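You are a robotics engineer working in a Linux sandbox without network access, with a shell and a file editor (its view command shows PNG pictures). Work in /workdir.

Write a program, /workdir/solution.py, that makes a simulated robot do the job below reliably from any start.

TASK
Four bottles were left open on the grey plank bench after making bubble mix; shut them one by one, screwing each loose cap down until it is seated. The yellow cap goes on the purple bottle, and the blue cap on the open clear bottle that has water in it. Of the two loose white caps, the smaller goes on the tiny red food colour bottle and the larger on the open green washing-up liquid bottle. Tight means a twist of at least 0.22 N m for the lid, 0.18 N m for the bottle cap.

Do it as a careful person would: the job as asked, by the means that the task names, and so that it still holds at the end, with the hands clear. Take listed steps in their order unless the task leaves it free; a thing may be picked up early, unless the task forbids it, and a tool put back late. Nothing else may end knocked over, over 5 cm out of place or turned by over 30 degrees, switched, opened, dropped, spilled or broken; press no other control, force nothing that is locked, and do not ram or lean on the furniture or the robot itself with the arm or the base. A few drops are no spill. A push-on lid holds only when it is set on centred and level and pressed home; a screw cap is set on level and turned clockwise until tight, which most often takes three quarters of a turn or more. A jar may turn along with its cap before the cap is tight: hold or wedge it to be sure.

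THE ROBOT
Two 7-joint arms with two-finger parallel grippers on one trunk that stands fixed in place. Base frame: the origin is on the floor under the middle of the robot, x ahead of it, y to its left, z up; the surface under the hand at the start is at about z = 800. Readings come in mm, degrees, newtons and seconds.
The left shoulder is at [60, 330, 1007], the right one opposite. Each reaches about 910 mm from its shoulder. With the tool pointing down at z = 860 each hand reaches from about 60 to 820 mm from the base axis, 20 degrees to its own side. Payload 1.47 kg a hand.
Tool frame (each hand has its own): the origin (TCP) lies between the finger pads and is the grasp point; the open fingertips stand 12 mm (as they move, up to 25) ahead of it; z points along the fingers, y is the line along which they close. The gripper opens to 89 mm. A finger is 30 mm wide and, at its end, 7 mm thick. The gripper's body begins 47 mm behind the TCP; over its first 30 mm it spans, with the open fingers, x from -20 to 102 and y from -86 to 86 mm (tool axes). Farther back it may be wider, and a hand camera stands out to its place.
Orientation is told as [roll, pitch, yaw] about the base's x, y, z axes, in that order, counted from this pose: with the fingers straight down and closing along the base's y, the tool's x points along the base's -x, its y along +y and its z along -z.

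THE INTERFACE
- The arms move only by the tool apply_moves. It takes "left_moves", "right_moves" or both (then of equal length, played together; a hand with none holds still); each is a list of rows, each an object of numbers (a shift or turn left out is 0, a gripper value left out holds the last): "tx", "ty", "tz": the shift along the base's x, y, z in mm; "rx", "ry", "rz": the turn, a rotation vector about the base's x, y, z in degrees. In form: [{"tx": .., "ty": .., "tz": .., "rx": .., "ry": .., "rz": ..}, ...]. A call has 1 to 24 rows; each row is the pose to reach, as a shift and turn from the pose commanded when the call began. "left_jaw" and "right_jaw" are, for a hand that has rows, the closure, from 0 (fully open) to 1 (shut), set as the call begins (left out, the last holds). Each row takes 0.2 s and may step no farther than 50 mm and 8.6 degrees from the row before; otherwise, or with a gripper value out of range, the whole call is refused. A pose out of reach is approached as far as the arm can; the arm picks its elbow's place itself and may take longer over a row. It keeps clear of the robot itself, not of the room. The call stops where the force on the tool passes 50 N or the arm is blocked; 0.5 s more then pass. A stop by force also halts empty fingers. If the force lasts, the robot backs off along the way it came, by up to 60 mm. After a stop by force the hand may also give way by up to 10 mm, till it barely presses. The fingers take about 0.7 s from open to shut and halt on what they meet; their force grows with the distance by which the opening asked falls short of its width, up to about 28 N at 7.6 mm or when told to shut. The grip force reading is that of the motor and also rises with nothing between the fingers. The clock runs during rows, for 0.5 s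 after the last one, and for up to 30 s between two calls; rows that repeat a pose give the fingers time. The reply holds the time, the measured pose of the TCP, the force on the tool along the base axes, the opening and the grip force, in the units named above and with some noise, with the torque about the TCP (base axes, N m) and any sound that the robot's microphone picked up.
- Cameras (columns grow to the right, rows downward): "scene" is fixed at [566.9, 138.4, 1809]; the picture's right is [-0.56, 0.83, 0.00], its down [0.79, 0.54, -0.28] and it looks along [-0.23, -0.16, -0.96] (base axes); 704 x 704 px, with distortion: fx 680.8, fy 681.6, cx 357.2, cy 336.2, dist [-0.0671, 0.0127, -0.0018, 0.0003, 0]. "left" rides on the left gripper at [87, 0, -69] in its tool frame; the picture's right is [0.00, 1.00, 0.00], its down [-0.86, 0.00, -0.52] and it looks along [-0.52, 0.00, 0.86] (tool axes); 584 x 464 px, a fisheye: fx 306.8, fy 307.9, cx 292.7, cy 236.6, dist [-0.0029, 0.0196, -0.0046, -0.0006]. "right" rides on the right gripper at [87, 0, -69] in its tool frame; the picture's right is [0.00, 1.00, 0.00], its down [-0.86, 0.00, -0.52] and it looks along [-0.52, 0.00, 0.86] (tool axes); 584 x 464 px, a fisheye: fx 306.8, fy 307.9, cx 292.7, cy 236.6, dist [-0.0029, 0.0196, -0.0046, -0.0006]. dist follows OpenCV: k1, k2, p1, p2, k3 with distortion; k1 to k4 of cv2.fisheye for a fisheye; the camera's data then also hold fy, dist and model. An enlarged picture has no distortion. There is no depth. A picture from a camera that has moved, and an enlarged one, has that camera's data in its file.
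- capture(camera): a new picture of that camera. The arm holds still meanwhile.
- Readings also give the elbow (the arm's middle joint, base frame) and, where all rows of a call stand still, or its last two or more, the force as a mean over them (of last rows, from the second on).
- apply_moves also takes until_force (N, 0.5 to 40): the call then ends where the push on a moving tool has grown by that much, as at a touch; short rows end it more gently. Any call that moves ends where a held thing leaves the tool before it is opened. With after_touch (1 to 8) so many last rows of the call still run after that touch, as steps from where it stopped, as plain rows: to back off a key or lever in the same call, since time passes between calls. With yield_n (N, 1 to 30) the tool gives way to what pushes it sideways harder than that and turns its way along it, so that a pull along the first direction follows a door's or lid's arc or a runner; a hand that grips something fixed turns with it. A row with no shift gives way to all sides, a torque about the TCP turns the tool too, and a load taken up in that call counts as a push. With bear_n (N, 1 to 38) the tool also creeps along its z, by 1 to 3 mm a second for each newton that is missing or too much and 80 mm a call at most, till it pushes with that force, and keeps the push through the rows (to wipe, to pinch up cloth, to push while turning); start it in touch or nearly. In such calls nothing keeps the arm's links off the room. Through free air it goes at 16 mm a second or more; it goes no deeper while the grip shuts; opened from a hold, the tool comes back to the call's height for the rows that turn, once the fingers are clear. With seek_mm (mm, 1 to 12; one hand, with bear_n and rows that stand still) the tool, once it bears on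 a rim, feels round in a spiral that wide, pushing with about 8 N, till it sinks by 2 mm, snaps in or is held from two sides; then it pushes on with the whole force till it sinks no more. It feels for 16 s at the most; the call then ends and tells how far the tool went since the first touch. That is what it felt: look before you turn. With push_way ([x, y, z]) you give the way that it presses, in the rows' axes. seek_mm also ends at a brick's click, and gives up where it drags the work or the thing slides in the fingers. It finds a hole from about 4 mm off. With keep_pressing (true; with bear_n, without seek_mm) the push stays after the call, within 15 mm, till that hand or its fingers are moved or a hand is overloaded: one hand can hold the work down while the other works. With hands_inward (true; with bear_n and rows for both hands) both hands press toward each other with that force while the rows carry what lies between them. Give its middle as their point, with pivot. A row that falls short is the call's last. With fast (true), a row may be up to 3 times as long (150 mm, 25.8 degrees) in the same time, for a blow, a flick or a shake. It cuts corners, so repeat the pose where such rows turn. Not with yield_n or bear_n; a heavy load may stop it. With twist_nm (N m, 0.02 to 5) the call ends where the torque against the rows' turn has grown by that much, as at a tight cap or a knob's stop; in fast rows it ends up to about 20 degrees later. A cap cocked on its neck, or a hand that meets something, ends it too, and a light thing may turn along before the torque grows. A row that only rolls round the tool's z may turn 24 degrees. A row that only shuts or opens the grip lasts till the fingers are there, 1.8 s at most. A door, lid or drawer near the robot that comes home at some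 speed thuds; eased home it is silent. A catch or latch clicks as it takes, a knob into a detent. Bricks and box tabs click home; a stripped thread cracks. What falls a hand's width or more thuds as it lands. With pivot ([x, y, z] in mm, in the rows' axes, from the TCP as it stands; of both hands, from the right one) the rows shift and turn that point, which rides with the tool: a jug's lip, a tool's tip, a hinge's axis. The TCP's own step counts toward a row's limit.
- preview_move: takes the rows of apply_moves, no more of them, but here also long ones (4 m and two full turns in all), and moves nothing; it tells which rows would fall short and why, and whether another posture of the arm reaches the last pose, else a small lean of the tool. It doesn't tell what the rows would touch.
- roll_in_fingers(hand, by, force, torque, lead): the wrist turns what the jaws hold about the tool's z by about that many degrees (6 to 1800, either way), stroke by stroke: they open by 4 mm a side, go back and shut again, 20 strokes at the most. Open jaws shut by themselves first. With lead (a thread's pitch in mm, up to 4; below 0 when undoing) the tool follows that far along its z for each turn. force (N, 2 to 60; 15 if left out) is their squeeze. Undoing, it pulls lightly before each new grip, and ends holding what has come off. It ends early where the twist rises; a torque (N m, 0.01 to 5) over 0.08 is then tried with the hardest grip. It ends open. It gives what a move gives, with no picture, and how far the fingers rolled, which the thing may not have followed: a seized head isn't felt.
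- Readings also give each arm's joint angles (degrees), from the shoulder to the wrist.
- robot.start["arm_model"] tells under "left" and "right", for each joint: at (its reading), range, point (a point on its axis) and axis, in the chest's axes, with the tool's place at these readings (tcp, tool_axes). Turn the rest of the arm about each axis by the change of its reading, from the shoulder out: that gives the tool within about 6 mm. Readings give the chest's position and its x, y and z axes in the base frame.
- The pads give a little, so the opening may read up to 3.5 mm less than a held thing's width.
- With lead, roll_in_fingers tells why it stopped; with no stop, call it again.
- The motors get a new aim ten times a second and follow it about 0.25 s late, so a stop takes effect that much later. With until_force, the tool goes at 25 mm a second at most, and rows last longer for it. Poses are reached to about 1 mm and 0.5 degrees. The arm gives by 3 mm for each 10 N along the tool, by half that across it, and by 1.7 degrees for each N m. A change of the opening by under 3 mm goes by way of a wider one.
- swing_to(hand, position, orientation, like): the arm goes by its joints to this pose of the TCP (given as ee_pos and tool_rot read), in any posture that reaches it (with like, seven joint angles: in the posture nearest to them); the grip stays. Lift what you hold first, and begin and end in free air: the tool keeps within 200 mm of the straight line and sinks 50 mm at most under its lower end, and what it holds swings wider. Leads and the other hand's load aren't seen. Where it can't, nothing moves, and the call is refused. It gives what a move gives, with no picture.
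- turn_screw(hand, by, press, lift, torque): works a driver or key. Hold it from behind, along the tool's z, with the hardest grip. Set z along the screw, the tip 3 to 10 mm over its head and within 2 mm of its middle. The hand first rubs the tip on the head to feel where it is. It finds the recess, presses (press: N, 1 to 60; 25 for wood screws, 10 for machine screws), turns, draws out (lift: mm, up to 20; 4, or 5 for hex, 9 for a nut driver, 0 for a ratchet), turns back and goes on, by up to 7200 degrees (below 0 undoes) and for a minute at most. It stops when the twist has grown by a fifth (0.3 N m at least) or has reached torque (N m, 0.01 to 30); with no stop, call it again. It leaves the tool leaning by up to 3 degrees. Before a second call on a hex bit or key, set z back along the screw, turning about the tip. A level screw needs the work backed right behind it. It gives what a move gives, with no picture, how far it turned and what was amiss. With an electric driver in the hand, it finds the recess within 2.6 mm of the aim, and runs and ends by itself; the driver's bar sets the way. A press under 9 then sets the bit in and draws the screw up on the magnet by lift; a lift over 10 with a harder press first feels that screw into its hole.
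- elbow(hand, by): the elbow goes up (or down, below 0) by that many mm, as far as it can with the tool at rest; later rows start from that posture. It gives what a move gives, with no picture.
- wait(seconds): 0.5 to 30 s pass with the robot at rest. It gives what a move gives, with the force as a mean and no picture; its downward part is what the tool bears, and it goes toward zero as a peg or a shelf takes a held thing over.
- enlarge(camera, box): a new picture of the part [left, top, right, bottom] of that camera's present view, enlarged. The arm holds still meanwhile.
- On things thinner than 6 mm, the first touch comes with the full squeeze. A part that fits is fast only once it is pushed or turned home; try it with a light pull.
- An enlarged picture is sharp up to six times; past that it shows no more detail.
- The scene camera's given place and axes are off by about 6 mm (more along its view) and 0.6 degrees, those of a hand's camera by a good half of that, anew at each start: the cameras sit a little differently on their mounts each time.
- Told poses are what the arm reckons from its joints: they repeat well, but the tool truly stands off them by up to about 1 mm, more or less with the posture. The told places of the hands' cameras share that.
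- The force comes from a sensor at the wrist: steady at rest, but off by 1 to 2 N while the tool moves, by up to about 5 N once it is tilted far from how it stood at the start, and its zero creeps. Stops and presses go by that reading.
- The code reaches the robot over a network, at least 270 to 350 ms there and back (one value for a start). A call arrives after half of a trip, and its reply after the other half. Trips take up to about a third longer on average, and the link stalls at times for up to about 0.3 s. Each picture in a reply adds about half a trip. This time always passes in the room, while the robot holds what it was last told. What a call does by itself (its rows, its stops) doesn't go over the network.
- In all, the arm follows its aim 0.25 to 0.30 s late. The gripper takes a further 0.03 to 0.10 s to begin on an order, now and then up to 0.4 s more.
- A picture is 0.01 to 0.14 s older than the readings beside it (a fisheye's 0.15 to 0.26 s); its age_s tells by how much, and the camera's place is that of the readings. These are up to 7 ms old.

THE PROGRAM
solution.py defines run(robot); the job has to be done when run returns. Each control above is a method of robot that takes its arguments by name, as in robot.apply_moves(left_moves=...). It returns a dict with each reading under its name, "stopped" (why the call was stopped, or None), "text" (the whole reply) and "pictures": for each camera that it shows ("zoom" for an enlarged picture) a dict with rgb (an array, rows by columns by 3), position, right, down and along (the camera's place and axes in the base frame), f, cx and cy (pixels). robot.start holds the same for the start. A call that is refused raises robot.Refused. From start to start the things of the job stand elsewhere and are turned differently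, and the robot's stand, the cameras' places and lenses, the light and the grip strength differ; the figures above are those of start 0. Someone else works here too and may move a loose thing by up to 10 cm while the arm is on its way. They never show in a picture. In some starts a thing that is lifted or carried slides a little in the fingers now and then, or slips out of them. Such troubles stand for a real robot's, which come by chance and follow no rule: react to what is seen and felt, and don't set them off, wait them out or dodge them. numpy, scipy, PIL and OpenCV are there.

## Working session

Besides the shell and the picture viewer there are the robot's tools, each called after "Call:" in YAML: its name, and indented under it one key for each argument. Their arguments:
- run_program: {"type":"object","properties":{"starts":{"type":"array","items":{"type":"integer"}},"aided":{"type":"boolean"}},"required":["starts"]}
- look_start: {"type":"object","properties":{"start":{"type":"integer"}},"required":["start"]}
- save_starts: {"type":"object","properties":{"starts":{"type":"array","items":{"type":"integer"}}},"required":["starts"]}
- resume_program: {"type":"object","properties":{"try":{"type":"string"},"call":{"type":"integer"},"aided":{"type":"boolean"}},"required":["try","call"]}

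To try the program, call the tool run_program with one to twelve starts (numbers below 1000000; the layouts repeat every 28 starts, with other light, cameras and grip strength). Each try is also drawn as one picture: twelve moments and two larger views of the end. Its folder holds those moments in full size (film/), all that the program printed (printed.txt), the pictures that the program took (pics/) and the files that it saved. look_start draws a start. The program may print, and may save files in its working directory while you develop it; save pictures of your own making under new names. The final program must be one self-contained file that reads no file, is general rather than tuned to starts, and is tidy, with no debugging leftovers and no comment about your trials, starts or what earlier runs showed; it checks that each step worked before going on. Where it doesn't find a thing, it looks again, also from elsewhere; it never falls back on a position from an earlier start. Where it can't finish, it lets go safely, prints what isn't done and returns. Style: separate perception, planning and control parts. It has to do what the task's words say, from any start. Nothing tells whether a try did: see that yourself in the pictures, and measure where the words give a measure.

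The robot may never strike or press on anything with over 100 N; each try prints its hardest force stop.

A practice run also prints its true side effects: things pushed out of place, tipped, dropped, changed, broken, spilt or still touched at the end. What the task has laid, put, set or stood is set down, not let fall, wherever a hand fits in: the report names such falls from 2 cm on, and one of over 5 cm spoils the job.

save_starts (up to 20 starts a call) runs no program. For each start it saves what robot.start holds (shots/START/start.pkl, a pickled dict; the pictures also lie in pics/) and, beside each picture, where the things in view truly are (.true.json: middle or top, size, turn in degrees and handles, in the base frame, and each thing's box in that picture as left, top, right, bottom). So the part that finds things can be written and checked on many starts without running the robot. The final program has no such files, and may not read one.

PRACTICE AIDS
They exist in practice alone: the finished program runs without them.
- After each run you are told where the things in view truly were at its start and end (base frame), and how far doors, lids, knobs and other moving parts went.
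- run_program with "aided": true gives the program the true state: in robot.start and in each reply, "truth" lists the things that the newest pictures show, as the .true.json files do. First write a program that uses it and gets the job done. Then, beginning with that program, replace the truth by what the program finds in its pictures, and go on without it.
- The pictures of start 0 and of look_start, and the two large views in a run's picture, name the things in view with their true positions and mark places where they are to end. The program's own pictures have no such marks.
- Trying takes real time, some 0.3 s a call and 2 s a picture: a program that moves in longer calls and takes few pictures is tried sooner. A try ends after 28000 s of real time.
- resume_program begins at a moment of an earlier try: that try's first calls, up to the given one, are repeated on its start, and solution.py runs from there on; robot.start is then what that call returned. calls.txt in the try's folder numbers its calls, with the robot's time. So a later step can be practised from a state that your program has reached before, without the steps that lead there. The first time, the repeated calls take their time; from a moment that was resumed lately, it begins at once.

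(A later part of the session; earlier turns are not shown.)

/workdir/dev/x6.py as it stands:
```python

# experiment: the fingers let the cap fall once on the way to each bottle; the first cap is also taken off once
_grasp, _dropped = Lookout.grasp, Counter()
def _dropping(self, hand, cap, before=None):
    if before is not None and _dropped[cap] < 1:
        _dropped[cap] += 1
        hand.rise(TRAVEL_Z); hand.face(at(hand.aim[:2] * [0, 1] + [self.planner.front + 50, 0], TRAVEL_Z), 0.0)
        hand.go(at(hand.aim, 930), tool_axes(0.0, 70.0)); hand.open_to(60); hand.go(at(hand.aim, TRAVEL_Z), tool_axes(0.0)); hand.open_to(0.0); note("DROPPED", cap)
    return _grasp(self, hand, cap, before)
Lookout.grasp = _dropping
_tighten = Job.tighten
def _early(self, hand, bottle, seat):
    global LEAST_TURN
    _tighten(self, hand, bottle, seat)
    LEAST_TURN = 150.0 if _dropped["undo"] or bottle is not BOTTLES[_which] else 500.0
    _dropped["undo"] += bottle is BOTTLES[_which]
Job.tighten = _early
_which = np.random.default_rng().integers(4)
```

```bash
cd /workdir && cat src/d_motion.py src/e_lookout.py
```

```text
# ======================================================================================
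# Control: moving one hand
# ======================================================================================

LEVEL = np.diag([-1.0, 1.0, -1.0])      # the tool's axes at orientation [0, 0, 0]
ROW_KEYS = ("tx", "ty", "tz", "rx", "ry", "rz")
MAX_ROWS = 24


def note(*words):
    pass


class Link:
    """The robot, with its newest readings."""

    def __init__(self, robot):
        self.robot = robot
        self.readings = robot.start

    def call(self, name, **arguments):
        try:
            reply = getattr(self.robot, name)(**arguments)
        except self.robot.Refused as refusal:
            raise Setback(f"{name} was refused: {refusal}") from None
        if "t" in reply:
            self.readings = reply
        return reply

    def picture(self, camera, box=None):
        if box is None:
            return self.call("capture", camera=camera)["pictures"][camera]
        return self.call("enlarge", camera=camera, box=[int(v) for v in box])["pictures"]["zoom"]


class Hand:
    """One hand.  Moves are reckoned from the commanded pose, which is steadier than the measured one."""

    def __init__(self, link, side, arm):
        self.link, self.side, self.arm = link, side, arm
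        self.asked = FULL_OPENING
        self.take_stock()

    def take_stock(self):
        self.aim, self.aim_axes, self.arrivals = self.position, self.axes, 1

    def reading(self, name):
        return np.array(self.link.readings[f"{self.side}_{name}"])

    @property
    def position(self):
        return self.reading("ee_pos")

    @property
    def axes(self):
        return Rotation.from_euler("xyz", self.reading("tool_rot"), degrees=True).as_matrix() @ LEVEL

    @property
    def opening(self):
        return float(self.reading("width"))

    @property
    def gripping(self):
        """Whether something keeps the fingers from closing as far as they were asked to."""
        return bool(self.opening > self.asked + 1.5)

    @property
    def pointing_down(self):
        return self.axes[2, 2] < -0.99

    @property
    def torque(self):
        return self.reading("ft_torque")

    @property
    def heading(self):
        """The way the hand faces, counted so that no turn crosses the wrist's limit."""
        return self.unwound(heading_of(self.aim_axes[:, 0] + self.aim_axes[:, 2]), self.aim)

    @property
    def body(self):
        """All that may hide something from a camera, as spheres: the arm with its bends, the hand, its load."""
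        shape = np.vstack([hand_shape(self.opening), [[0.0, 0.0, 21.0, 26.0]] * self.gripping or np.zeros((0, 4))])
        arm = self.arm.links(self.reading("joint angles"))[0] + [0.0, 0.0, 0.0, 55.0]
        return np.vstack([arm, placed(shape, self.position, self.axes)])

    def unwound(self, heading, position):
        bearing = self.arm.bearing(position)
        return bearing + wrap(heading - bearing)

    def play(self, rows, opening=None, **options):
        """Run rows (shift and turn); returns why the robot stopped them, if it did."""
        rows = np.array(rows, float)
        options[f"{self.side}_moves"] = [dict(zip(ROW_KEYS, row)) for row in rows.tolist()]
        if opening is not None:
            self.asked = opening
            options[f"{self.side}_jaw"] = float(np.clip(1.0 - opening / FULL_OPENING, 0.0, 1.0))
        stopped = self.link.call("apply_moves", **options)["stopped"]
        self.aim = self.aim + rows[-1, :3]
        self.aim_axes = Rotation.from_rotvec(rows[-1, 3:], degrees=True).as_matrix() @ self.aim_axes
        if stopped or "bear_n" in options:
            self.take_stock()
        return stopped

    def shift(self, offset, turn=(0.0, 0.0, 0.0), step=45.0, settle=1, **options):
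        """A straight move, in as many calls as it needs; returns why the robot stopped, if it did."""
        whole = np.concatenate([offset, turn])
        turn_step = 20.0 if options.get("fast") else 8.0
        count = int(max(1, np.ceil(np.linalg.norm(offset) / step), np.ceil(np.linalg.norm(turn) / turn_step)))
        shares = np.minimum(np.arange(count + settle + 1) / count, 1.0)
        for first in range(0, len(shares) - 1, MAX_ROWS - 2):
            part = shares[first + 1:first + MAX_ROWS - 1] - shares[first]
            stopped = self.play(part[:, None] * whole, **options)
            if stopped:
                return stopped
        return None

    def go(self, position, axes=None, **options):
        """Move straight through free air and check the arrival."""
        for attempt in range(3):
            turn = Rotation.from_matrix((self.aim_axes if axes is None else axes) @ self.aim_axes.T)
            stopped = self.shift(position - self.aim, turn.as_rotvec(degrees=True), **options)
            if stopped:
                raise Setback(f"the {self.side} hand was stopped: {stopped}")
            turn = Rotation.from_matrix(self.aim_axes @ self.axes.T)
            if np.linalg.norm(position - self.position) < 3.0 and turn.magnitude() < np.radians(1.5):
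                self.arrivals = min(self.arrivals + 1, 5)
                self.aim = self.aim + (self.position - self.aim) / self.arrivals
                return
            note("off", position - self.position, round(np.degrees(turn.magnitude()), 1))
            if attempt:
                self.take_stock()
        raise Setback(f"the {self.side} hand does not get to {np.round(position)}")

    def face(self, position, heading, **options):
        """Go to a pose with the fingers pointing down, turning the way that the wrist allows."""
        turn = self.unwound(heading, position) - self.heading
        if abs(turn) > 170.0:
            share = 1.0 - 90.0 / abs(turn)
            stopped = self.shift(share * (position - self.aim), share * turn * UP, settle=0, fast=True, **options)
            if stopped:
                raise Setback(f"the {self.side} hand was stopped: {stopped}")
        self.go(position, tool_axes(heading), fast=abs(turn) > 30.0, **options)

    def tilt(self, pivot, axes):
        """Turn the tool to these axes about a point that stands still."""
        turn = Rotation.from_matrix(axes @ self.aim_axes.T).as_rotvec(degrees=True)
        count = int(np.linalg.norm(turn) / 8.0) + 1
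        turns = np.minimum(np.arange(1, count + 2) / count, 1.0)[:, None] * turn
        lever = self.aim - pivot
        stopped = self.play(np.hstack([Rotation.from_rotvec(turns, degrees=True).apply(lever) - lever, turns]))
        if stopped:
            raise Setback(f"the {self.side} hand was stopped: {stopped}")

    def rise(self, z):
        if self.aim[2] < z - 1.0:
            self.go(at(self.aim, z))

    def touch_down(self, position, force):
        """Lower the hand toward a place; returns whether it met something on the way."""
        return bool(self.shift(position - self.aim, step=5.0, settle=0, until_force=force))

    def swing(self, position, axes, posture):
        """Change the arm's posture, high above the bench."""
        orientation = Rotation.from_matrix(axes @ LEVEL.T).as_euler("xyz", degrees=True)
        reply = self.link.call("swing_to", hand=self.side, position=position.tolist(),
                               orientation=orientation.tolist(), like=posture.tolist())
        self.take_stock()
        if reply["stopped"] or np.linalg.norm(position - self.position) > 15.0:
            raise Setback(f"the {self.side} arm did not swing to {np.round(position)}")

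    def open_to(self, opening):
        self.play([np.zeros(6)], opening)
        if np.linalg.norm(self.position - self.aim) > 1.5 and not self.gripping:
            self.take_stock()
        return self.opening

# ======================================================================================
# Control: keeping track of the things
# ======================================================================================


class Lookout:
    """Knows where the things stand, and takes the looks that keep this up to date."""

    def __init__(self, link, planner, hands):
        self.eyes, self.planner, self.hands = Eyes(link), planner, hands
        self.places = {}          # the bottles, and the caps that lie on the bench
        self.capped = {}          # the bottles that have their cap on, and how far it stands above the mouth
        self.carried = None       # the cap that is in a hand
        self.alarms = []          # the things that were missed on the way, and where
        self.tours = Counter()    # how often the hands have gone looking for a thing in vain

    def looks(self, thing):
        return replace(looks_of(thing, self.capped.get(thing)), on_edge=self.planner.on_edge(thing))

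    def wanted(self):
        """The things that should be on the bench."""
        return BOTTLES + tuple(b.cap for b in BOTTLES if b not in self.capped and b.cap != self.carried)

    def visible(self, picture, thing):
        """Whether a picture should show the thing if it stands where it did."""
        looks, eye = self.looks(thing), picture.pose[0]
        point = at(self.places[thing], looks.top)
        if not picture.shows(point, 25.0) or np.linalg.norm((point - eye)[:2]) > 1.3 * (eye - point)[2]:
            return False
        arms = np.vstack([hand.body for hand in self.hands.values()])
        arms = arms[np.linalg.norm(arms[:, :3] - eye, axis=1) > arms[:, 3]]
        others = [c for t, xy in self.places.items() if t != thing for c in columns_of(t, xy)]
        return in_sight(eye, point, looks.circles[0][1], arms, np.array(others))

    def survey(self):
        """Find everything, and learn how the cameras sit by seeing the same things with each of them."""
        wide, groups = self.eyes.picture("scene"), {}
        for thing in self.wanted():
            sighting = self.eyes.search(wide, self.looks(thing), *BENCH_AREA)
            if sighting:
                groups[thing], self.places[thing] = [sighting], sighting.xy
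        note("survey", [(t.name[:3], round(g[0].score, 2)) for t, g in groups.items()])
        marks = [thing for thing in groups if thing.colour != "clear"]
        for hand in self.hands.values() if marks else ():
            shoulder = hand.arm.shoulder[:2]
            out = np.mean(sorted((self.places[t] - shoulder for t in marks), key=np.linalg.norm)[:4], 0)
            xy = shoulder + out * np.clip(np.linalg.norm(out), 420.0, 600.0) / np.linalg.norm(out)
            for twist in (-110.0, 0.0, 110.0):
                hand.face(at(xy, 1020.0), hand.arm.bearing(xy) + twist)
                picture = self.eyes.picture(hand.side)
                for thing in marks:
                    if self.visible(picture, thing):
                        sighting = self.eyes.spot(picture, self.looks(thing), self.places[thing], 30.0)
                        groups[thing] += [sighting] if sighting else []
            hand.face(self.planner.rest(hand.side), 0.0)
        self.eyes.rig.learn(groups.values())
        for thing, group in groups.items():
            self.places[thing] = group[0].xy
            note(thing.name, len(group), self.places[thing], np.std([s.xy for s in group], 0), thing)
        note(self.eyes.rig.mounts)

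    def absent(self, *cameras):
        """The things that a camera should show at their places but does not, each with that picture."""
        unchecked = list(self.places)
        for camera in cameras:
            wide = self.eyes.picture(camera) if unchecked else None
            for thing in [thing for thing in unchecked if self.visible(wide, thing)]:
                unchecked.remove(thing)
                if not self.eyes.confirms(wide, self.looks(thing), self.places[thing]):
                    note("gone", camera, thing.name, self.places[thing], thing)
                    yield thing, wide

    def make_sure(self, *cameras):
        """Check that nothing was moved.  What was missed and then found at the same place is hard to see there."""
        for thing, wide in self.absent(*cameras):
            xy = self.places[thing]
            if any(missed == thing and np.linalg.norm(xy - place) < 6.0 for missed, place in self.alarms):
                sighting = self.eyes.search(wide, self.looks(thing), xy, np.full(2, NUDGE))
                if not sighting or np.linalg.norm(sighting.xy - xy) < 8.0:
                    continue
            self.alarms.append((thing, self.places.pop(thing)))
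            raise Setback(f"the {thing.name} is no longer seen at {np.round(xy)}")

    def sight(self, hand, thing, within=10.0):
        """Measure a thing's place closely with a hand's camera."""
        xy, looks = self.places.pop(thing), self.looks(thing)
        close = self.eyes.close_up(self.eyes.picture(hand.side), at(xy, looks.top))
        sighting = self.eyes.measure(close, looks, xy, within)
        note("sight", thing.name, sighting and (sighting.xy, round(sighting.score, 2)), xy, thing, *([thing.cap] if thing in self.capped else []))
        if not sighting:
            raise Setback(f"the {hand.side} camera does not show the {thing.name} as it should be")
        self.places[thing] = sighting.xy
        return sighting

    def grasp(self, hand, cap, before=None):
        """Where the middle of a held cap is, from the TCP: at first on the bench, later wherever it slid."""
        position, axes = hand.position, hand.axes
        if before is None:
            centres = grid(at(position, BENCH + cap.height / 2), 4.0, 0.2)
        else:
            centres = position + axes @ before + np.arange(-14.0, 14.0, 0.25)[:, None] * axes[:, 2]
        close = self.eyes.close_up(self.eyes.picture(hand.side), centres.mean(0), 38.0)
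        score, centre, _ = best_pose(close, cap, centres, UP)
        note("held", round(score, 2), (centre - position) @ axes, position, hand.opening, cap)
        if score < CLEAR_EDGES or not hand.gripping:
            raise Setback(f"the {cap.name} does not sit level in the fingers")
        return (centre - position) @ axes

    def update(self, *needed):
        """With the arms out of the way: find again whatever is missing or was moved."""
        for thing, _ in self.absent("scene"):
            del self.places[thing]
        self.search("scene", *BENCH_AREA)
        sought = [thing for thing in self.missing() if (thing in needed or thing in BOTTLES) and self.tours[thing] < 2]
        for hand, xy in self.viewpoints():
            if all(thing in self.places for thing in sought):
                break
            hand.face(at(xy, SWING_Z), hand.arm.bearing(xy))
            self.search(hand.side, xy, np.array([190.0, 230.0]))
            hand.face(self.planner.rest(hand.side), 0.0)
        self.tours.update(thing for thing in sought if thing not in self.places)
        if self.places:
            self.planner.learn(self.places)

    def viewpoints(self):
        for out in (400.0, 600.0):
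            for hand in (hand for hand in self.hands.values() if not hand.gripping):
                for bearing in (-30.0, 10.0):
                    yield hand, (hand.arm.shoulder + out * direction(bearing * np.sign(hand.arm.shoulder[1])))[:2]

    def missing(self):
        return [thing for thing in self.wanted() if thing not in self.places]

    def search(self, camera, middle, half):
        """Look for the missing things in a box."""
        missing = self.missing()
        wide = self.eyes.picture(camera) if missing else None
        for thing in missing:
            find = self.find_cap if thing in CAPS else self.find_bottle
            sighting = find(wide, thing, middle, half)
            note("search", camera, thing.name, sighting and (sighting.xy, round(sighting.score, 2), sighting.facing), self.capped.get(thing), thing)
            if sighting:
                self.places[thing] = sighting.xy

    def find_cap(self, wide, cap, middle, half):
        sighting = cap in self.wanted() and self.eyes.search_cap(wide, cap, middle, half, self.places.values())
        self.planner.overturned.pop(cap, None)
        if sighting and sighting.facing[2] < 1.0:
            self.planner.overturned[cap] = sighting.facing
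        return sighting

    def find_bottle(self, wide, bottle, middle, half):
        """Unless its cap is tight or known to be elsewhere, a bottle may turn up with or without it."""
        rises = [self.capped.get(bottle)]
        if rises != [SEATED_RISE] and bottle.cap not in self.places and bottle.cap != self.carried:
            rises = [None, LOOSE_RISE]
        found = [(self.eyes.search(wide, looks_of(bottle, rise), middle, half), rise) for rise in rises]
        sighting, rise = max(found, key=lambda f: f[0].score - looks_of(bottle, f[1]).least if f[0] else -1.0)
        if sighting and rise:
            self.capped[bottle] = rise
        elif sighting:
            self.capped.pop(bottle, None)
        return sighting
```

```bash
cd /workdir && cat src/f_job.py dev/z_log.py
```

```text
# ======================================================================================
# Control: the job
# ======================================================================================

PITCH = 3.0               # lead of the threads
TWIST_MARGIN = 0.08       # twist beyond the least that counts as tight, N m
LEAST_TURN = 150.0        # a cap that jams before it has turned this far is cocked, not tight
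PROBES = 20               # tries to find the neck with a cap
PATIENCE = 9              # setbacks after which a bottle is given up


class Job:
    def __init__(self, robot):
        self.link = Link(robot)
        self.planner = Planner(robot.start)
        self.hands = {side: Hand(self.link, side, self.planner.arms[side]) for side in SIDES}
        self.lookout = Lookout(self.link, self.planner, self.hands)
        self.places = self.lookout.places
        self.grips = {}           # the hands whose fingers are round a bottle
        self.homes = {}           # where the things that were moved belong
        self.turned = Counter()   # how far each bottle's cap has been screwed on
        self.trying = None        # hand, thing and heading of the approach that is under way

    # ---- going back to rest ------------------------------------------------------------

    def withdraw(self):
        """Put down whatever the hands hold and bring them to rest; one that holds a bottle goes last."""
        carrier = None
        for hand in sorted(self.hands.values(), key=lambda hand: hand.side in self.grips):
            if hand.side in self.grips:
                self.let_go(hand)
            elif hand.gripping and self.lookout.carried and hand.aim[2] > BENCH + 65.0:
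                hand.rise(TRAVEL_Z)
                hand.face(self.planner.waiting_place(hand.side), 0.0)
                carrier = hand
                continue
            elif hand.asked == 0.0:
                self.release(hand)
            self.park(hand)
        if carrier and carrier.gripping:
            self.lay_down(carrier, self.lookout.carried)
        self.lookout.carried = None
        if carrier:
            self.park(carrier)

    def release(self, hand):
        """Open the fingers where they are; a cap that hangs just above the bench is first stood down."""
        if hand.gripping and self.lookout.carried:
            hand.touch_down(hand.aim - 25.0 * UP, 3.0)
        hand.open_to(hand.opening + 12.0)

    def park(self, hand):
        place = self.planner.rest(hand.side)
        if hand.pointing_down and np.linalg.norm(hand.position - place) < 10.0:
            return
        if hand.pointing_down and hand.aim[2] < SWING_Z + 10.0:
            hand.rise(TRAVEL_Z)
            hand.face(place, 0.0)
        else:
            hand.rise(SWING_Z)
            hand.swing(place, tool_axes(0.0), hand.arm.pointing_down(place, 0.0))

    # ---- caps on the bench -------------------------------------------------------------

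    def close_on(self, hand, cap):
        if abs(hand.open_to(0.0) - 2 * cap.radius) > 3.5:
            raise Setback(f"the fingers do not feel the {cap.name}")

    def pick_up(self, hand, cap, pick):
        """Close the fingers on a cap that lies on the bench."""
        self.trying = hand.side, cap, pick.heading
        hand.face(at(self.places[cap], TRAVEL_Z), pick.heading, opening=pick.opening)
        self.lookout.make_sure("scene", hand.side)
        hand.go(at(self.places[cap], BENCH + (72.0 if self.planner.on_edge(cap) else 58.0)))
        xy = self.lookout.sight(hand, cap).xy
        self.homes.setdefault(cap, xy)
        hand.go(at(xy, cap.top + CAP_GRIP), step=15.0)
        del self.places[cap]
        self.close_on(hand, cap)
        self.lookout.carried = cap

    def lay_down(self, hand, cap):
        """Put a held cap back on the bench."""
        self.lookout.update()
        xy, descent = next(self.planner.spots(hand.side, cap, self.places, self.homes[cap]), (None, None))
        if xy is None:
            raise Setback(f"there is no place to put the {cap.name} down")
        self.lower(hand, cap, xy, descent.heading)

    def lower(self, hand, cap, xy, heading):
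        """Carry a cap to a spot, stand it down and open the fingers."""
        hand.rise(TRAVEL_Z)
        hand.face(at(xy, TRAVEL_Z), heading)
        self.lookout.make_sure("scene")
        hand.go(at(xy, cap.top + CAP_GRIP + 22.0))
        hand.touch_down(at(xy, cap.top + CAP_GRIP - 2.0), 3.0)
        if not hand.gripping:
            raise Setback(f"the {cap.name} has slipped out of the fingers")
        hand.open_to(2 * cap.radius + 8.0)
        self.lookout.carried = None

    def right(self, cap, plan):
        """Take an overturned cap to a roomy spot, and tip it over there: twice if it is upside down."""
        hand, on_edge = self.hands[plan.pick.side], self.planner.on_edge(cap)
        self.pick_up(hand, cap, plan.pick)
        self.trying = hand.side, "tipping", plan.heading
        self.lower(hand, cap, plan.spot, plan.heading)
        if not on_edge:
            self.tip_over(hand, cap, plan, False)
        self.tip_over(hand, cap, plan, True)

    def tip_over(self, hand, cap, plan, on_edge):
        """Give the cap that lies between the open fingers a quarter turn."""
        before, after = (cap.radius, cap.height / 2) if on_edge else (cap.height / 2, cap.radius)
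        middle, lifted = at(plan.spot, BENCH + before), at(plan.spot, BENCH + cap.radius + 10.0)
        position, axes = tipping_pose(cap, on_edge, middle, plan.heading, TIPPING[0])
        if not hand.pointing_down:
            hand.go(*tipping_pose(cap, on_edge, middle + 3.0 * UP, plan.heading, TIPPING[1]))
            hand.tilt(middle + 3.0 * UP, axes)
        hand.go(position, axes)
        self.close_on(hand, cap)
        self.lookout.carried = cap
        hand.go(position + lifted - middle, settle=0)
        hand.tilt(lifted, tool_axes(plan.heading, TIPPING[1]))
        hand.touch_down(hand.aim - (lifted[2] - BENCH - after + 3.0) * UP, 3.0)
        hand.open_to(2 * cap.radius + 8.0)
        self.lookout.carried = None
        note("tipped", hand.position, cap)

    # ---- setting a cap on --------------------------------------------------------------

    def set_on(self, bottle, plan):
        """Fetch the cap and leave it on the neck, level but loose."""
        hand, cap, seat, hover = self.hands[plan.seat.side], bottle.cap, plan.seat, bottle.top + LOOK_RISE
        self.trying = hand.side, bottle, seat.heading
        hand.face(at(self.places[bottle], overhead_z(bottle)), seat.stroke[0], opening=seat.opening)
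        self.lookout.make_sure("scene", hand.side)
        sightings = []
        for heading in seat.stroke:
            hand.face(at(self.places[bottle], hover), heading)
            sightings.append(self.lookout.sight(hand, bottle))
        self.lookout.eyes.rig.learn([sightings])
        note("neck", [s.xy for s in sightings])
        hand.rise(TRAVEL_Z)

        self.pick_up(hand, cap, plan.pick)
        grasp = self.lookout.grasp(hand, cap)
        self.trying = hand.side, bottle, seat.heading
        hand.go(hand.aim + 25.0 * UP, settle=0)
        hand.go(self.planner.climb(plan.pick, bottle, self.places, hand.aim), settle=0)
        hand.face(at(self.places[bottle], overhead_z(bottle)), seat.heading)
        self.lookout.make_sure("scene", hand.side)
        hand.go(at(self.places[bottle], hover))
        self.lookout.sight(hand, bottle)
        self.find_neck(hand, bottle, self.lookout.grasp(hand, cap, grasp))

        hand.open_to(seat.opening)
        self.lookout.carried, self.lookout.capped[bottle], self.turned[bottle] = None, LOOSE_RISE, 0.0
        hand.rise(bottle.top + 55.0)
        self.lookout.sight(hand, bottle, 6.0)

    def find_neck(self, hand, bottle, grasp):
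        """Lower the held cap, and again a little aside if it meets the rim, until it sinks over the neck."""
        cap, neck, misses = bottle.cap, self.places[bottle], []
        on_rim = bottle.top + cap.height / 2
        for _ in range(PROBES):
            aim = at(neck + next_probe(misses), on_rim) - hand.axes @ grasp
            hand.go(aim + (4.0 if misses else 9.0) * UP)
            hand.touch_down(aim - 14.0 * UP, 3.0)
            if not hand.gripping:
                raise Setback(f"the {cap.name} has slipped out of the fingers")
            if abs((hand.position + hand.axes @ grasp)[2] - on_rim) > 2.0:
                with suppress(Setback):
                    grasp = self.lookout.grasp(hand, cap, grasp)
            middle = hand.position + hand.axes @ grasp
            note("contact", middle - at(neck, on_rim), ((middle - at(neck, on_rim)) @ hand.axes)[:2], hand.reading("wrist_force"), cap, bottle)
            if middle[2] < on_rim - 6.0:
                self.places[bottle] = middle[:2]
                return
            misses.append(middle[:2] - neck)
            hand.shift((on_rim + 4.0 - middle[2]) * UP, settle=0)
        raise Setback(f"the {cap.name} does not go over the neck")

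    # ---- bottles -----------------------------------------------------------------------

    def take_hold(self, plan):
        hand, grip, bottle = self.hands[plan.holder], plan.grip, plan.grip.bottle
        self.trying = hand.side, bottle, grip.heading
        hand.swing(grip.overhead(self.places[bottle]), grip.axes, plan.posture)
        self.lookout.make_sure("scene", hand.side)
        low = grip.stand_off(self.places[bottle])
        hand.go(at(low, max(low[2], bottle.top - 10.0)), grip.axes, opening=grip.opening)
        xy = self.lookout.sight(hand, bottle).xy
        hand.go(grip.stand_off(xy))
        self.lookout.make_sure("scene")
        self.grips[hand.side] = grip
        hand.go(grip.position(xy), step=12.0)
        self.squeeze(hand, bottle)
        return hand

    def squeeze(self, hand, bottle):
        width = hand.open_to(bottle.squeeze)
        note("holding", width, hand.reading("finger_force"), hand.reading("wrist_force"), bottle)
        if abs(width - (2 * bottle.radius - 2.0)) > 3.5 or not hand.gripping:
            raise Setback(f"the fingers do not feel the {bottle.name}")

    def carry(self, hand, route):
        """Carry a held bottle just above the bench, stand it down and let it settle."""
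        grip = self.grips[hand.side]
        self.homes[grip.bottle] = self.homes.pop(grip.bottle, route[0])
        hand.go(hand.aim + CARRY_LIFT * UP, step=14.0, settle=0)
        for xy in route[1:]:
            hand.go(grip.position(xy) + CARRY_LIFT * UP, step=14.0, settle=0)
            note("carry", hand.position, hand.opening, grip.bottle)
        self.stand_down(hand)
        hand.open_to(2 * grip.bottle.radius + 8.0)
        note("stood", hand.position, grip.bottle)

    def stand_down(self, hand):
        grip = self.grips[hand.side]
        xy = self.places[grip.bottle] = (hand.aim + grip.depth * grip.axes[:, 2])[:2]
        if hand.gripping and hand.aim[2] > grip.position(xy)[2] + 2.0:
            hand.touch_down(grip.position(xy) - 5.0 * UP, 4.0)

    def let_go(self, hand):
        if hand.gripping:
            self.stand_down(hand)
        grip = self.grips.pop(hand.side)
        hand.open_to(grip.opening)
        hand.go(grip.stand_off((hand.aim + grip.depth * grip.axes[:, 2])[:2]), step=15.0)

    def move_bottle(self, plan):
        self.carry(self.take_hold(plan), plan.route)

    # ---- screwing ----------------------------------------------------------------------

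    def screw_down(self, bottle, plan):
        """Hold the bottle with one hand, where the other reaches it, and turn its cap tight."""
        holder, hand, seat = self.take_hold(plan), self.hands[plan.sequel.side], plan.sequel
        if len(plan.route) > 1:
            self.carry(holder, plan.route)
            holder.go(plan.grip.position(self.places[bottle]), step=5.0)
            self.squeeze(holder, bottle)
        hand.face(at(self.places[bottle], overhead_z(bottle)), seat.stroke[0], opening=seat.opening)
        self.lookout.make_sure("scene")
        hand.go(at(self.places[bottle], bottle.top + 55.0))
        xy = self.lookout.sight(hand, bottle, 12.0).xy
        hand.go(at(xy, bottle.top + LOOSE_RISE + CAP_GRIP), step=15.0)
        self.tighten(hand, bottle, seat)
        if self.turned[bottle] < LEAST_TURN:
            self.take_off(hand, bottle, seat)
            raise Setback(f"the {bottle.cap.name} was cocked on its neck")
        hand.open_to(seat.opening)
        self.lookout.capped[bottle] = SEATED_RISE
        hand.rise(bottle.top + 55.0)
        self.lookout.sight(hand, bottle, 6.0)
        self.park(hand)
        if len(plan.route) > 1:
            self.carry(holder, plan.route[::-1])

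    def regrip(self, hand, bottle, seat, heading):
        """Open the fingers and turn them back round the cap."""
        hand.open_to(seat.opening)
        hand.face(at(self.places[bottle], bottle.top + SEATED_RISE + 1.0 + CAP_GRIP), heading)

    def tighten(self, hand, bottle, seat):
        """Turn the cap stroke by stroke, and in small steps once it resists, until it is tight."""
        goal, (first, last) = bottle.tight + TWIST_MARGIN, seat.stroke
        twist, strained, resists, zero = 0.0, 0.0, False, None
        while twist < goal:
            if self.turned[bottle] > 1100.0 or strained > 60.0:
                raise Setback(f"the {bottle.cap.name} does not get tight")
            if zero is not None and hand.heading - last < 6.0:
                self.regrip(hand, bottle, seat, first)
                zero = None
            if zero is None:
                zero = hand.torque[2]
                self.close_on(hand, bottle.cap)
                note("regrip", hand.opening, hand.reading("wrist_force"), zero)
            before = hand.heading
            if resists:
                step = float(np.clip((goal - twist) / 0.04, 2.0, 6.0))
                hand.shift(np.zeros(3), -step * UP)
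                strained += step
            elif self.turned[bottle] < 90.0:
                resists = hand.shift(np.zeros(3), (last - before) * UP, settle=0, twist_nm=0.08, bear_n=4.0)
            else:
                sink = PITCH * (last - before) / 360.0
                resists = hand.shift(sink * UP, (last - before) * UP, settle=0, twist_nm=0.08)
            self.turned[bottle] += before - hand.heading
            twist = hand.torque[2] - zero
            resists = resists or twist > 0.06
            note("turn", round(self.turned[bottle]), round(twist, 2), bool(resists), round(hand.position[2] - bottle.top, 1), hand.reading("wrist_force"), round(self.hands[other(hand.side)].torque[2], 2), bottle.cap, bottle)

    def take_off(self, hand, bottle, seat):
        """Unscrew a cap and lift it off its neck."""
        span = seat.stroke[0] - seat.stroke[1]
        while self.turned[bottle] > -90.0:
            self.regrip(hand, bottle, seat, seat.stroke[1])
            self.close_on(hand, bottle.cap)
            hand.shift(PITCH * span / 360.0 * UP, span * UP)
            self.turned[bottle] -= span
            note("undo", round(self.turned[bottle]), hand.reading("wrist_force"), bottle.cap, bottle)
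        self.turned[bottle] = 0.0
        if hand.shift(20.0 * UP, step=5.0, until_force=6.0):
            raise Setback(f"the {bottle.cap.name} does not come off")
        del self.lookout.capped[bottle]
        self.lookout.carried = bottle.cap

    # ---- the order of the work ---------------------------------------------------------

    def advance(self, bottle):
        """Take the next step toward shutting a bottle."""
        self.lookout.update(bottle.cap)
        for thing in self.lookout.missing():
            if thing in (bottle, bottle.cap):
                raise Setback(f"the {thing.name} is not found")
        plan = self.planner.next_step(bottle, self.places)
        if isinstance(plan, TipPlan):
            note("PLAN tip", bottle.cap.name, plan.pick.side, round(plan.pick.heading), plan.spot, round(plan.heading), self.planner.overturned[bottle.cap])
            return self.right(bottle.cap, plan)
        if isinstance(plan, SetPlan):
            note("PLAN set", bottle.name, plan.seat.side, round(plan.pick.heading), round(plan.seat.heading), np.array(plan.seat.stroke))
            return self.set_on(bottle, plan)
        if plan and bottle in self.lookout.capped:
            note("PLAN screw", bottle.name, plan.holder, plan.grip.heading, np.array(plan.route).ravel(), np.array(plan.sequel.stroke))
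            return self.screw_down(bottle, plan)
        plan = plan or self.planner.making_room(bottle, self.places)
        if plan is None:
            raise Setback(f"there is no room to work on the {bottle.name}")
        note("PLAN room", plan.grip.bottle.name, plan.holder, plan.grip.heading, np.array(plan.route).ravel())
        return self.move_bottle(plan)

    def unshut(self):
        return [bottle for bottle in BOTTLES if self.lookout.capped.get(bottle) != SEATED_RISE]

    def strays(self, by):
        """The bottles that stand this far from where they belong, the one that was moved last first."""
        return [thing for thing, home in reversed(self.homes.items())
                if thing in BOTTLES and thing in self.places and np.linalg.norm(self.places[thing] - home) > by]

    def put_back(self):
        """Carry one of the bottles that were moved aside back to its place."""
        self.lookout.update()
        for bottle in self.strays(22.0):
            plan = self.planner.putting_back(bottle, self.places, self.homes[bottle])
            if plan:
                note("PLAN back", plan.grip.bottle.name, plan.holder, plan.grip.heading, np.array(plan.route).ravel())
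                return self.move_bottle(plan)
        return None

    def attempt(self, step, *arguments):
        """Take a step from rest; returns whether it went well."""
        self.trying = None
        try:
            self.withdraw()
            step(*arguments)
        except Setback as setback:
            print(f"Setback: {setback}.")
            note("state", *BOTTLES, *CAPS)
            self.planner.failures += [self.trying] if self.trying else []
            return False
        return True

    def insist(self, step):
        return any(self.attempt(step) for _ in range(3))

    def work(self):
        self.insist(self.lookout.survey)
        setbacks = Counter()
        for _ in range(70):
            left = [bottle for bottle in self.unshut() if setbacks[bottle] < PATIENCE]
            if not left:
                break
            bottle = min(left, key=lambda bottle: setbacks[bottle] // 3)
            setbacks[bottle] += not self.attempt(self.advance, bottle)
        for _ in range(2 * len(BOTTLES)):
            if self.strays(30.0):
                self.attempt(self.put_back)
        self.report(self.insist(self.lookout.update))

    def report(self, at_rest):
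        faults = [f"the {bottle.name} is not shut tight" for bottle in self.unshut()]
        faults += [f"the {thing.name} is not to be seen" for thing in self.lookout.missing()]
        faults += [f"the {bottle.name} is not back at its place" for bottle in self.strays(45.0)]
        faults += [] if at_rest else ["the hands are not back at rest"]
        print(f"Not done: {'; '.join(faults)}." if faults else "All four bottles are shut tight.")


def run(robot):
    Job(robot).work()

# ---------------- development logging (not part of the final program) ----------------
np.set_printoptions(precision=1, suppress=True, linewidth=250)
_NAMES = {'food colour bottle': 2, 'washing-up liquid bottle': 3, 'empty plastic bottle': 1, 'bubble mix bottle': 0}
_T, _IDS, _NOW, _H = {}, {}, [0.0, 0], []
def _parse(things):
    for t in things or []:
        k = _IDS.get(t.get('id'))
        if k is None:
            if t['name'] in _NAMES: k = BOTTLES[_NAMES[t['name']]]
            elif t['name'] == 'bottle cap': k = CAPS[1]
            elif t['name'] == 'lid': k = {36: CAPS[0], 24: CAPS[2], 32: CAPS[3]}.get(round(sorted(t['size'])[1]))
            if k is not None and t.get('id'): _IDS[t['id']] = k
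        if k is not None:
            if k in _T and _H and np.linalg.norm(np.subtract(t['centre'], _T[k]['centre'])) > 12 and min(np.linalg.norm(np.subtract(t['centre'], h)) for h in _H) > 60 and not (k in CAPS and t['centre'][2] > 860 and not t.get('tilt', 0) > 5):
                note('JUMP', k.name, _T[k]['centre'], t['centre'], t.get('tilt'), 'hands', _H)
            _T[k] = t
def note(*words):
    out = []
    for w in words:
        if isinstance(w, (Cap, Bottle)):
            t = _T.get(w)
            out.append(f"<{w.colour[:3]} {np.array(t['centre'])} y{t.get('yaw')} t{t.get('tilt')}>" if t else '')
        else:
            out.append(str(w).replace('array', '').replace('np.float64', '').replace('  ', ' '))
    with open('log.txt', 'a') as f: print(f"[{_NOW[1]} {_NOW[0]:.0f}s]", *out, file=f)
import builtins as _b
def print(*a, **k):
    _b.print(*a, **k)
    if 'file' not in k: note(*a)
_call = Link.call
def _logged(self, name, **arguments):
    reply = _call(self, name, **arguments)
    if 't' in reply: _H[:] = [reply['left_ee_pos'], reply['right_ee_pos']]
    _NOW[0] = reply.get('t', _NOW[0]); _NOW[1] += 1; _parse(reply.get('truth'))
    if reply.get('heard'): note('HEARD', reply['heard'])
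    if reply.get('stopped') and not ((arguments.get('until_force') or arguments.get('twist_nm')) and 'left the' not in reply['stopped']): note('STOPPED', name, reply['stopped'])
    return reply
Link.call = _logged
```

```bash
cd /workdir && cat src/[a-f]_*.py dev/z_log.py dev/x6.py > solution.py && sed -n 318,335p src/c_planning.py && mkdir -p dev/src_024 && cp src/* dev/src_024/
```

```text
    def obstacles(self, places, without=()):
        columns = [c for thing, xy in places.items() if thing not in without for c in columns_of(thing, xy)]
        return np.array(columns + self.fence).reshape(-1, 4)

    def on_edge(self, thing):
        return self.overturned.get(thing, UP)[2] == 0.0

    def nearest_first(self, xy):
        return sorted(SIDES, key=lambda side: np.linalg.norm(xy - self.arms[side].shoulder[:2]))

    def distrust(self, side, thing, heading):
        """How much a way of getting at a thing is like those that went wrong before."""
        return sum(max(0.0, 1.0 - abs(wrap(heading - tried)) / 30.0)
                   for who, what, tried in self.failures if (who, what) == (side, thing))

    # ---- from above --------------------------------------------------------------------
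```

Call:
run_program:
  starts: [13,17,19,26]
  aided: true

```text
start 13: the program ran to its end; ended at 1057 s after 779 calls; force stops 0; side effects: spare/cap tipped; mix bottle/cap on the floor; picture: runs/024_start13/film.png
truly, at the start (base frame, mm): food colour bottle middle [562.0, 194.0, 836.0], turned 163.0 degrees; washing-up liquid bottle middle [501.0, 93.0, 881.0], turned -87.0 degrees; empty plastic bottle middle [605.0, -60.0, 892.0], turned 68.0 degrees; bubble mix bottle middle [536.0, -265.0, 866.0], turned 126.0 degrees; lid middle [440.0, 200.0, 808.0], turned -90.0 degrees; lid middle [440.0, 60.0, 808.0], turned -90.0 degrees; bottle cap middle [440.0, -230.0, 807.0], turned -90.0 degrees; lid middle [440.0, -90.0, 808.0], turned -90.0 degrees
truly, at the end (base frame, mm): food colour bottle middle [561.0, 194.0, 836.0], turned 159.0 degrees; washing-up liquid bottle middle [501.0, 89.0, 881.0], turned -91.0 degrees; empty plastic bottle middle [605.0, -60.0, 892.0], turned 68.0 degrees; bubble mix bottle middle [536.0, -265.0, 866.0], turned 126.0 degrees; lid middle [561.0, 194.0, 869.0], turned 10.0 degrees; bottle base middle [655.0, 500.0, 812.0], turned -80.0 degrees; sponge middle [660.0, -550.0, 816.0]; lid middle [501.0, 89.0, 959.0], turned -8.0 degrees
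Setback: the yellow cap does not sit level in the fingers.
Setback: the yellow cap is not found.
Setback: the yellow cap is not found.
Setback: the blue cap does not sit level in the fingers.
Setback: the blue cap is not found.
Setback: the blue cap is not found.
Setback: the small white cap does not sit level in the fingers.
Setback: the large white cap does not sit level in the fingers.
Setback: the yellow cap is not found.
Setback: the yellow cap is not found.
Setback: the yellow cap is not found.
Setback: the blue cap is not found.
Setback: the blue cap is not found.
Setback: the blue cap is not found.
Setback: the yellow cap is not found.
Setback: the yellow cap is not found.
Setback: the yellow cap is not found.
Setback: the blue cap is not found.
Setback: the blue cap is not found.
Setback: the blue cap is not found.
Not done: the purple bottle is not shut tight; the clear bottle is not shut tight; the yellow cap is not to be seen; the blue cap is not to be seen.

start 17: the program ran to its end; ended at 1012 s after 713 calls; force stops 0; side effects: none; picture: runs/024_start17/film.png
truly, at the start (base frame, mm): food colour bottle middle [628.0, 236.0, 836.0], turned -18.0 degrees; washing-up liquid bottle middle [629.0, -6.0, 881.0], turned 26.0 degrees; empty plastic bottle middle [575.0, -115.0, 892.0], turned 158.0 degrees; bubble mix bottle middle [515.0, -235.0, 866.0], turned -103.0 degrees; bottle cap middle [440.0, -230.0, 807.0], turned -90.0 degrees; lid middle [440.0, -90.0, 808.0], turned -90.0 degrees; lid middle [440.0, 60.0, 808.0], turned -90.0 degrees; lid middle [440.0, 200.0, 808.0], turned -90.0 degrees
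truly, at the end (base frame, mm): food colour bottle middle [628.0, 235.0, 836.0], turned -19.0 degrees; washing-up liquid bottle middle [626.0, 1.0, 881.0], turned 24.0 degrees; empty plastic bottle middle [601.0, -100.0, 892.0], turned 158.0 degrees; bubble mix bottle middle [520.0, -238.0, 866.0], turned -111.0 degrees; lid middle [520.0, -238.0, 929.0], turned 75.0 degrees; bottle base middle [655.0, 500.0, 812.0], turned -80.0 degrees; sponge middle [660.0, -550.0, 816.0]; lid middle [628.0, 235.0, 869.0], turned 96.0 degrees
truly, parts that move: air pump dial turns from 0 (shut) to 90 (open) degrees: 0 at the start, 0 to 0 on the way, 0 at the end
Setback: the right hand does not get to [ 489. -237.  930.].
Setback: the yellow cap was cocked on its neck.
Setback: the blue cap does not sit level in the fingers.
Setback: the small white cap does not sit level in the fingers.
Setback: the large white cap does not sit level in the fingers.
All four bottles are shut tight.

start 19: the program ran to its end; ended at 1221 s after 876 calls; force stops 0; side effects: none; picture: runs/024_start19/film.png
truly, at the start (base frame, mm): food colour bottle middle [416.0, 315.0, 836.0], turned -107.0 degrees; washing-up liquid bottle middle [489.0, 154.0, 881.0], turned -74.0 degrees; empty plastic bottle middle [646.0, -3.0, 892.0], turned 41.0 degrees; bubble mix bottle middle [536.0, -163.0, 866.0], turned -68.0 degrees; bottle cap middle [390.0, -180.0, 807.0], turned -90.0 degrees; lid middle [390.0, -40.0, 808.0], turned -90.0 degrees; lid middle [390.0, 250.0, 808.0], turned -90.0 degrees; lid middle [390.0, 110.0, 808.0], turned -90.0 degrees
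truly, at the end (base frame, mm): food colour bottle middle [419.0, 314.0, 836.0], turned -107.0 degrees; washing-up liquid bottle middle [492.0, 157.0, 881.0], turned -77.0 degrees; empty plastic bottle middle [648.0, -8.0, 892.0], turned 37.0 degrees; bubble mix bottle middle [537.0, -164.0, 866.0], turned -69.0 degrees; lid middle [419.0, 314.0, 869.0], turned -96.0 degrees; lid middle [492.0, 157.0, 959.0], turned -81.0 degrees; sponge middle [610.0, -500.0, 816.0]; lid middle [537.0, -164.0, 929.0], turned 54.0 degrees; bottomless bottle middle [725.0, 450.0, 880.0], turned -60.0 degrees
truly, parts that move: air pump dial turns from 0 (shut) to 90 (open) degrees: 0 at the start, 0 to 0 on the way, 0 at the end
Setback: the yellow cap does not sit level in the fingers.
Setback: the blue cap is no longer seen at [ 389. -181.].
Setback: the blue cap does not sit level in the fingers.
Setback: the small white cap does not sit level in the fingers.
Setback: the large white cap does not sit level in the fingers.
Setback: the large white cap was cocked on its neck.
All four bottles are shut tight.

start 26: the program ran to its end; ended at 1266 s after 902 calls; force stops 0; side effects: none; picture: runs/024_start26/film.png
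truly, at the start (base frame, mm): food colour bottle middle [640.0, 165.0, 836.0], turned 92.0 degrees; washing-up liquid bottle middle [698.0, -10.0, 881.0], turned 116.0 degrees; empty plastic bottle middle [537.0, -107.0, 892.0], turned -135.0 degrees; bubble mix bottle middle [596.0, -225.0, 866.0], turned -96.0 degrees; lid middle [440.0, 200.0, 808.0], turned -90.0 degrees; lid middle [440.0, 60.0, 808.0], turned -90.0 degrees; bottle cap middle [440.0, -230.0, 807.0], turned -90.0 degrees; lid middle [440.0, -90.0, 808.0], turned -90.0 degrees
truly, at the end (base frame, mm): food colour bottle middle [643.0, 163.0, 836.0], turned 92.0 degrees; washing-up liquid bottle middle [698.0, -11.0, 881.0], turned 116.0 degrees; empty plastic bottle middle [541.0, -111.0, 892.0], turned -134.0 degrees; bubble mix bottle middle [596.0, -225.0, 866.0], turned -96.0 degrees; lid middle [596.0, -225.0, 929.0], turned -96.0 degrees; bottle base middle [655.0, 500.0, 812.0], turned -80.0 degrees; sponge middle [660.0, -550.0, 816.0]; bottle cap middle [541.0, -111.0, 979.0], turned 78.0 degrees
truly, parts that move: air pump dial turns from 0 (shut) to 90 (open) degrees: 0 at the start, 0 to 0 on the way, 0 at the end
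Setback: the yellow cap does not sit level in the fingers.
Setback: the blue cap is no longer seen at [ 441. -231.].
Setback: the blue cap does not sit level in the fingers.
Setback: the small white cap does not sit level in the fingers.
Setback: the small white cap was cocked on its neck.
Setback: the large white cap does not sit level in the fingers.
Setback: the large white cap does not sit level in the fingers.
All four bottles are shut tight.
```

```bash
cd /workdir && ls runs | tail -5 && grep -n -E "PLAN|Setback|DROPPED|JUMP|search|tipped|undo|HEARD|STOPPED" runs/024_start13/log.txt | cut -c1-260 | head -90
```

```text
023_start8
024_start13
024_start17
024_start19
024_start26
11:[26 42s] PLAN set purple bottle right 32 8 [ 97.8 -72.2]
18:[58 83s] HEARD thud
19:[60 86s] DROPPED <yel [ 498. -265.  912.] y-125.0 t20>
21:[62 86s] Setback: the yellow cap does not sit level in the fingers.
23:[68 91s] search scene yellow cap None None <yel [ 498. -265.  912.] y-125.0 t20>
24:[70 97s] search left yellow cap None None <yel [ 498. -265.  912.] y-125.0 t20>
25:[73 102s] search left yellow cap None None <yel [ 498. -265.  912.] y-125.0 t20>
26:[76 108s] search right yellow cap None None <yel [ 498. -265.  912.] y-125.0 t20>
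27:[79 113s] search right yellow cap None None <yel [ 498. -265.  912.] y-125.0 t20>
28:[82 119s] search left yellow cap None None <yel [ 498. -265.  912.] y-125.0 t20>
29:[85 128s] search left yellow cap None None <yel [ 498. -265.  912.] y-125.0 t20>
30:[88 136s] search right yellow cap None None <yel [ 498. -265.  912.] y-125.0 t20>
31:[94 143s] search right yellow cap None None <yel [ 498. -265.  912.] y-125.0 t20>
32:[95 149s] Setback: the yellow cap is not found.
34:[99 149s] search scene yellow cap None None <yel [ 498. -265.  912.] y-125.0 t20>
35:[101 156s] search left yellow cap None None <yel [ 498. -265.  912.] y-125.0 t20>
36:[104 161s] search left yellow cap None None <yel [ 498. -265.  912.] y-125.0 t20>
37:[107 166s] search right yellow cap None None <yel [ 498. -265.  912.] y-125.0 t20>
38:[110 172s] search right yellow cap None None <yel [ 498. -265.  912.] y-125.0 t20>
39:[113 178s] search left yellow cap None None <yel [ 498. -265.  912.] y-125.0 t20>
40:[116 185s] search left yellow cap None None <yel [ 498. -265.  912.] y-125.0 t20>
41:[119 192s] search right yellow cap None None <yel [ 498. -265.  912.] y-125.0 t20>
42:[124 199s] search right yellow cap None None <yel [ 498. -265.  912.] y-125.0 t20>
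43:[125 203s] Setback: the yellow cap is not found.
45:[129 203s] search scene yellow cap None None <yel [ 498. -265.  912.] y-125.0 t20>
46:[129 203s] PLAN set clear bottle right 115 26 [116.4 -53.6]
53:[159 246s] JUMP blue cap [496.0, -61.0, 911.0] [560.0, -65.0, 817.0] 120 hands [[350.3, 478.0, 1109.9], [489.5, -61.0, 930.3]]
54:[159 246s] HEARD thud
55:[161 250s] DROPPED <blu [560. -65. 817.] y50.0 t120>
57:[163 250s] Setback: the blue cap does not sit level in the fingers.
59:[169 256s] search scene yellow cap None None <yel [ 498. -265.  912.] y-125.0 t20>
60:[174 256s] search scene blue cap None None <blu [560. -65. 817.] y50.0 t120>
61:[176 266s] search left yellow cap None None <yel [ 498. -265.  912.] y-125.0 t20>
62:[176 266s] search left blue cap None None <blu [560. -65. 817.] y50.0 t120>
63:[179 272s] search left yellow cap None None <yel [ 498. -265.  912.] y-125.0 t20>
64:[179 272s] search left blue cap None None <blu [560. -65. 817.] y50.0 t120>
65:[182 278s] search right yellow cap None None <yel [ 498. -265.  912.] y-125.0 t20>
66:[182 278s] search right blue cap None None <blu [560. -65. 817.] y50.0 t120>
67:[185 284s] search right yellow cap None None <yel [ 498. -265.  912.] y-125.0 t20>
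68:[185 284s] search right blue cap None None <blu [560. -65. 817.] y50.0 t120>
69:[188 290s] search left yellow cap None None <yel [ 498. -265.  912.] y-125.0 t20>
70:[189 290s] search left blue cap None None <blu [560. -65. 817.] y50.0 t120>
71:[192 298s] search left yellow cap None None <yel [ 498. -265.  912.] y-125.0 t20>
72:[192 298s] search left blue cap None None <blu [560. -65. 817.] y50.0 t120>
73:[195 306s] search right yellow cap None None <yel [ 498. -265.  912.] y-125.0 t20>
74:[196 306s] search right blue cap None None <blu [560. -65. 817.] y50.0 t120>
75:[202 314s] search right yellow cap None None <yel [ 498. -265.  912.] y-125.0 t20>
76:[202 314s] search right blue cap None None <blu [560. -65. 817.] y50.0 t120>
77:[203 321s] Setback: the blue cap is not found.
79:[207 321s] search scene yellow cap None None <yel [ 498. -265.  912.] y-125.0 t20>
80:[212 321s] search scene blue cap None None <blu [560. -65. 817.] y50.0 t120>
81:[214 331s] search left yellow cap None None <yel [ 498. -265.  912.] y-125.0 t20>
82:[214 331s] search left blue cap None None <blu [560. -65. 817.] y50.0 t120>
83:[217 337s] search left yellow cap None None <yel [ 498. -265.  912.] y-125.0 t20>
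84:[217 337s] search left blue cap None None <blu [560. -65. 817.] y50.0 t120>
85:[220 343s] search right yellow cap None None <yel [ 498. -265.  912.] y-125.0 t20>
86:[220 343s] search right blue cap None None <blu [560. -65. 817.] y50.0 t120>
87:[223 349s] search right yellow cap None None <yel [ 498. -265.  912.] y-125.0 t20>
88:[223 349s] search right blue cap None None <blu [560. -65. 817.] y50.0 t120>
89:[226 356s] search left yellow cap None None <yel [ 498. -265.  912.] y-125.0 t20>
90:[227 356s] search left blue cap None None <blu [560. -65. 817.] y50.0 t120>
91:[230 363s] search left yellow cap None None <yel [ 498. -265.  912.] y-125.0 t20>
92:[230 363s] search left blue cap None None <blu [560. -65. 817.] y50.0 t120>
93:[233 370s] search right yellow cap None None <yel [ 498. -265.  912.] y-125.0 t20>
94:[234 370s] search right blue cap None None <blu [560. -65. 817.] y50.0 t120>
95:[239 378s] search right yellow cap None None <yel [ 498. -265.  912.] y-125.0 t20>
96:[239 378s] search right blue cap None None <blu [560. -65. 817.] y50.0 t120>
97:[240 383s] Setback: the blue cap is not found.
99:[244 383s] search scene yellow cap None None <yel [ 498. -265.  912.] y-125.0 t20>
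100:[249 383s] search scene blue cap None None <blu [560. -65. 817.] y50.0 t120>
101:[249 383s] PLAN room green bottle right -18.0 [499.9 92.9 595.  62. ]
107:[270 422s] search scene green bottle (([582. , 66.5]), 0.9, ([0., 0., 1.])) None <gre [583.  67. 881.] y-90.0 t0>
108:[272 422s] search scene yellow cap None None <yel [ 498. -265.  912.] y-125.0 t20>
109:[277 422s] search scene blue cap None None <blu [560. -65. 817.] y50.0 t120>
110:[277 422s] PLAN set red bottle left -35 -15 [124.8 -45.2]
117:[309 470s] JUMP small white cap [497.0, 193.0, 912.0] [546.0, 220.0, 808.0] 0 hands [[488.9, 193.6, 930.3], [350.1, -478.7, 1109.9]]
118:[309 470s] HEARD thud
119:[311 474s] DROPPED <whi [546. 220. 808.] y-53.0 t0>
121:[313 474s] Setback: the small white cap does not sit level in the fingers.
123:[319 479s] search scene yellow cap None None <yel [ 498. -265.  912.] y-125.0 t20>
124:[324 479s] search scene blue cap None None <blu [560. -65. 817.] y50.0 t120>
125:[325 479s] search scene small white cap (([544.8, 220.7]), 0.9, ([0., 0., 1.])) None <whi [546. 220. 808.] y-53.0 t0>
126:[325 479s] PLAN room red bottle left -66.0 [560.9 193.9 421.4 77. ]
131:[347 518s] search scene yellow cap None None <yel [ 498. -265.  912.] y-125.0 t20>
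132:[352 518s] search scene blue cap None None <blu [560. -65. 817.] y50.0 t120>
133:[352 518s] PLAN set red bottle left -13 -45 [ 55. -115.]
145:[399 579s] search scene yellow cap None None <yel [ 498. -265.  912.] y-125.0 t20>
146:[404 579s] search scene blue cap None None <blu [560. -65. 817.] y50.0 t120>
147:[404 579s] PLAN screw red bottle right 72.0 [420.4 77.5] [115. 25.]
163:[448 656s] search scene yellow cap None None <yel [ 498. -265.  912.] y-125.0 t20>
```

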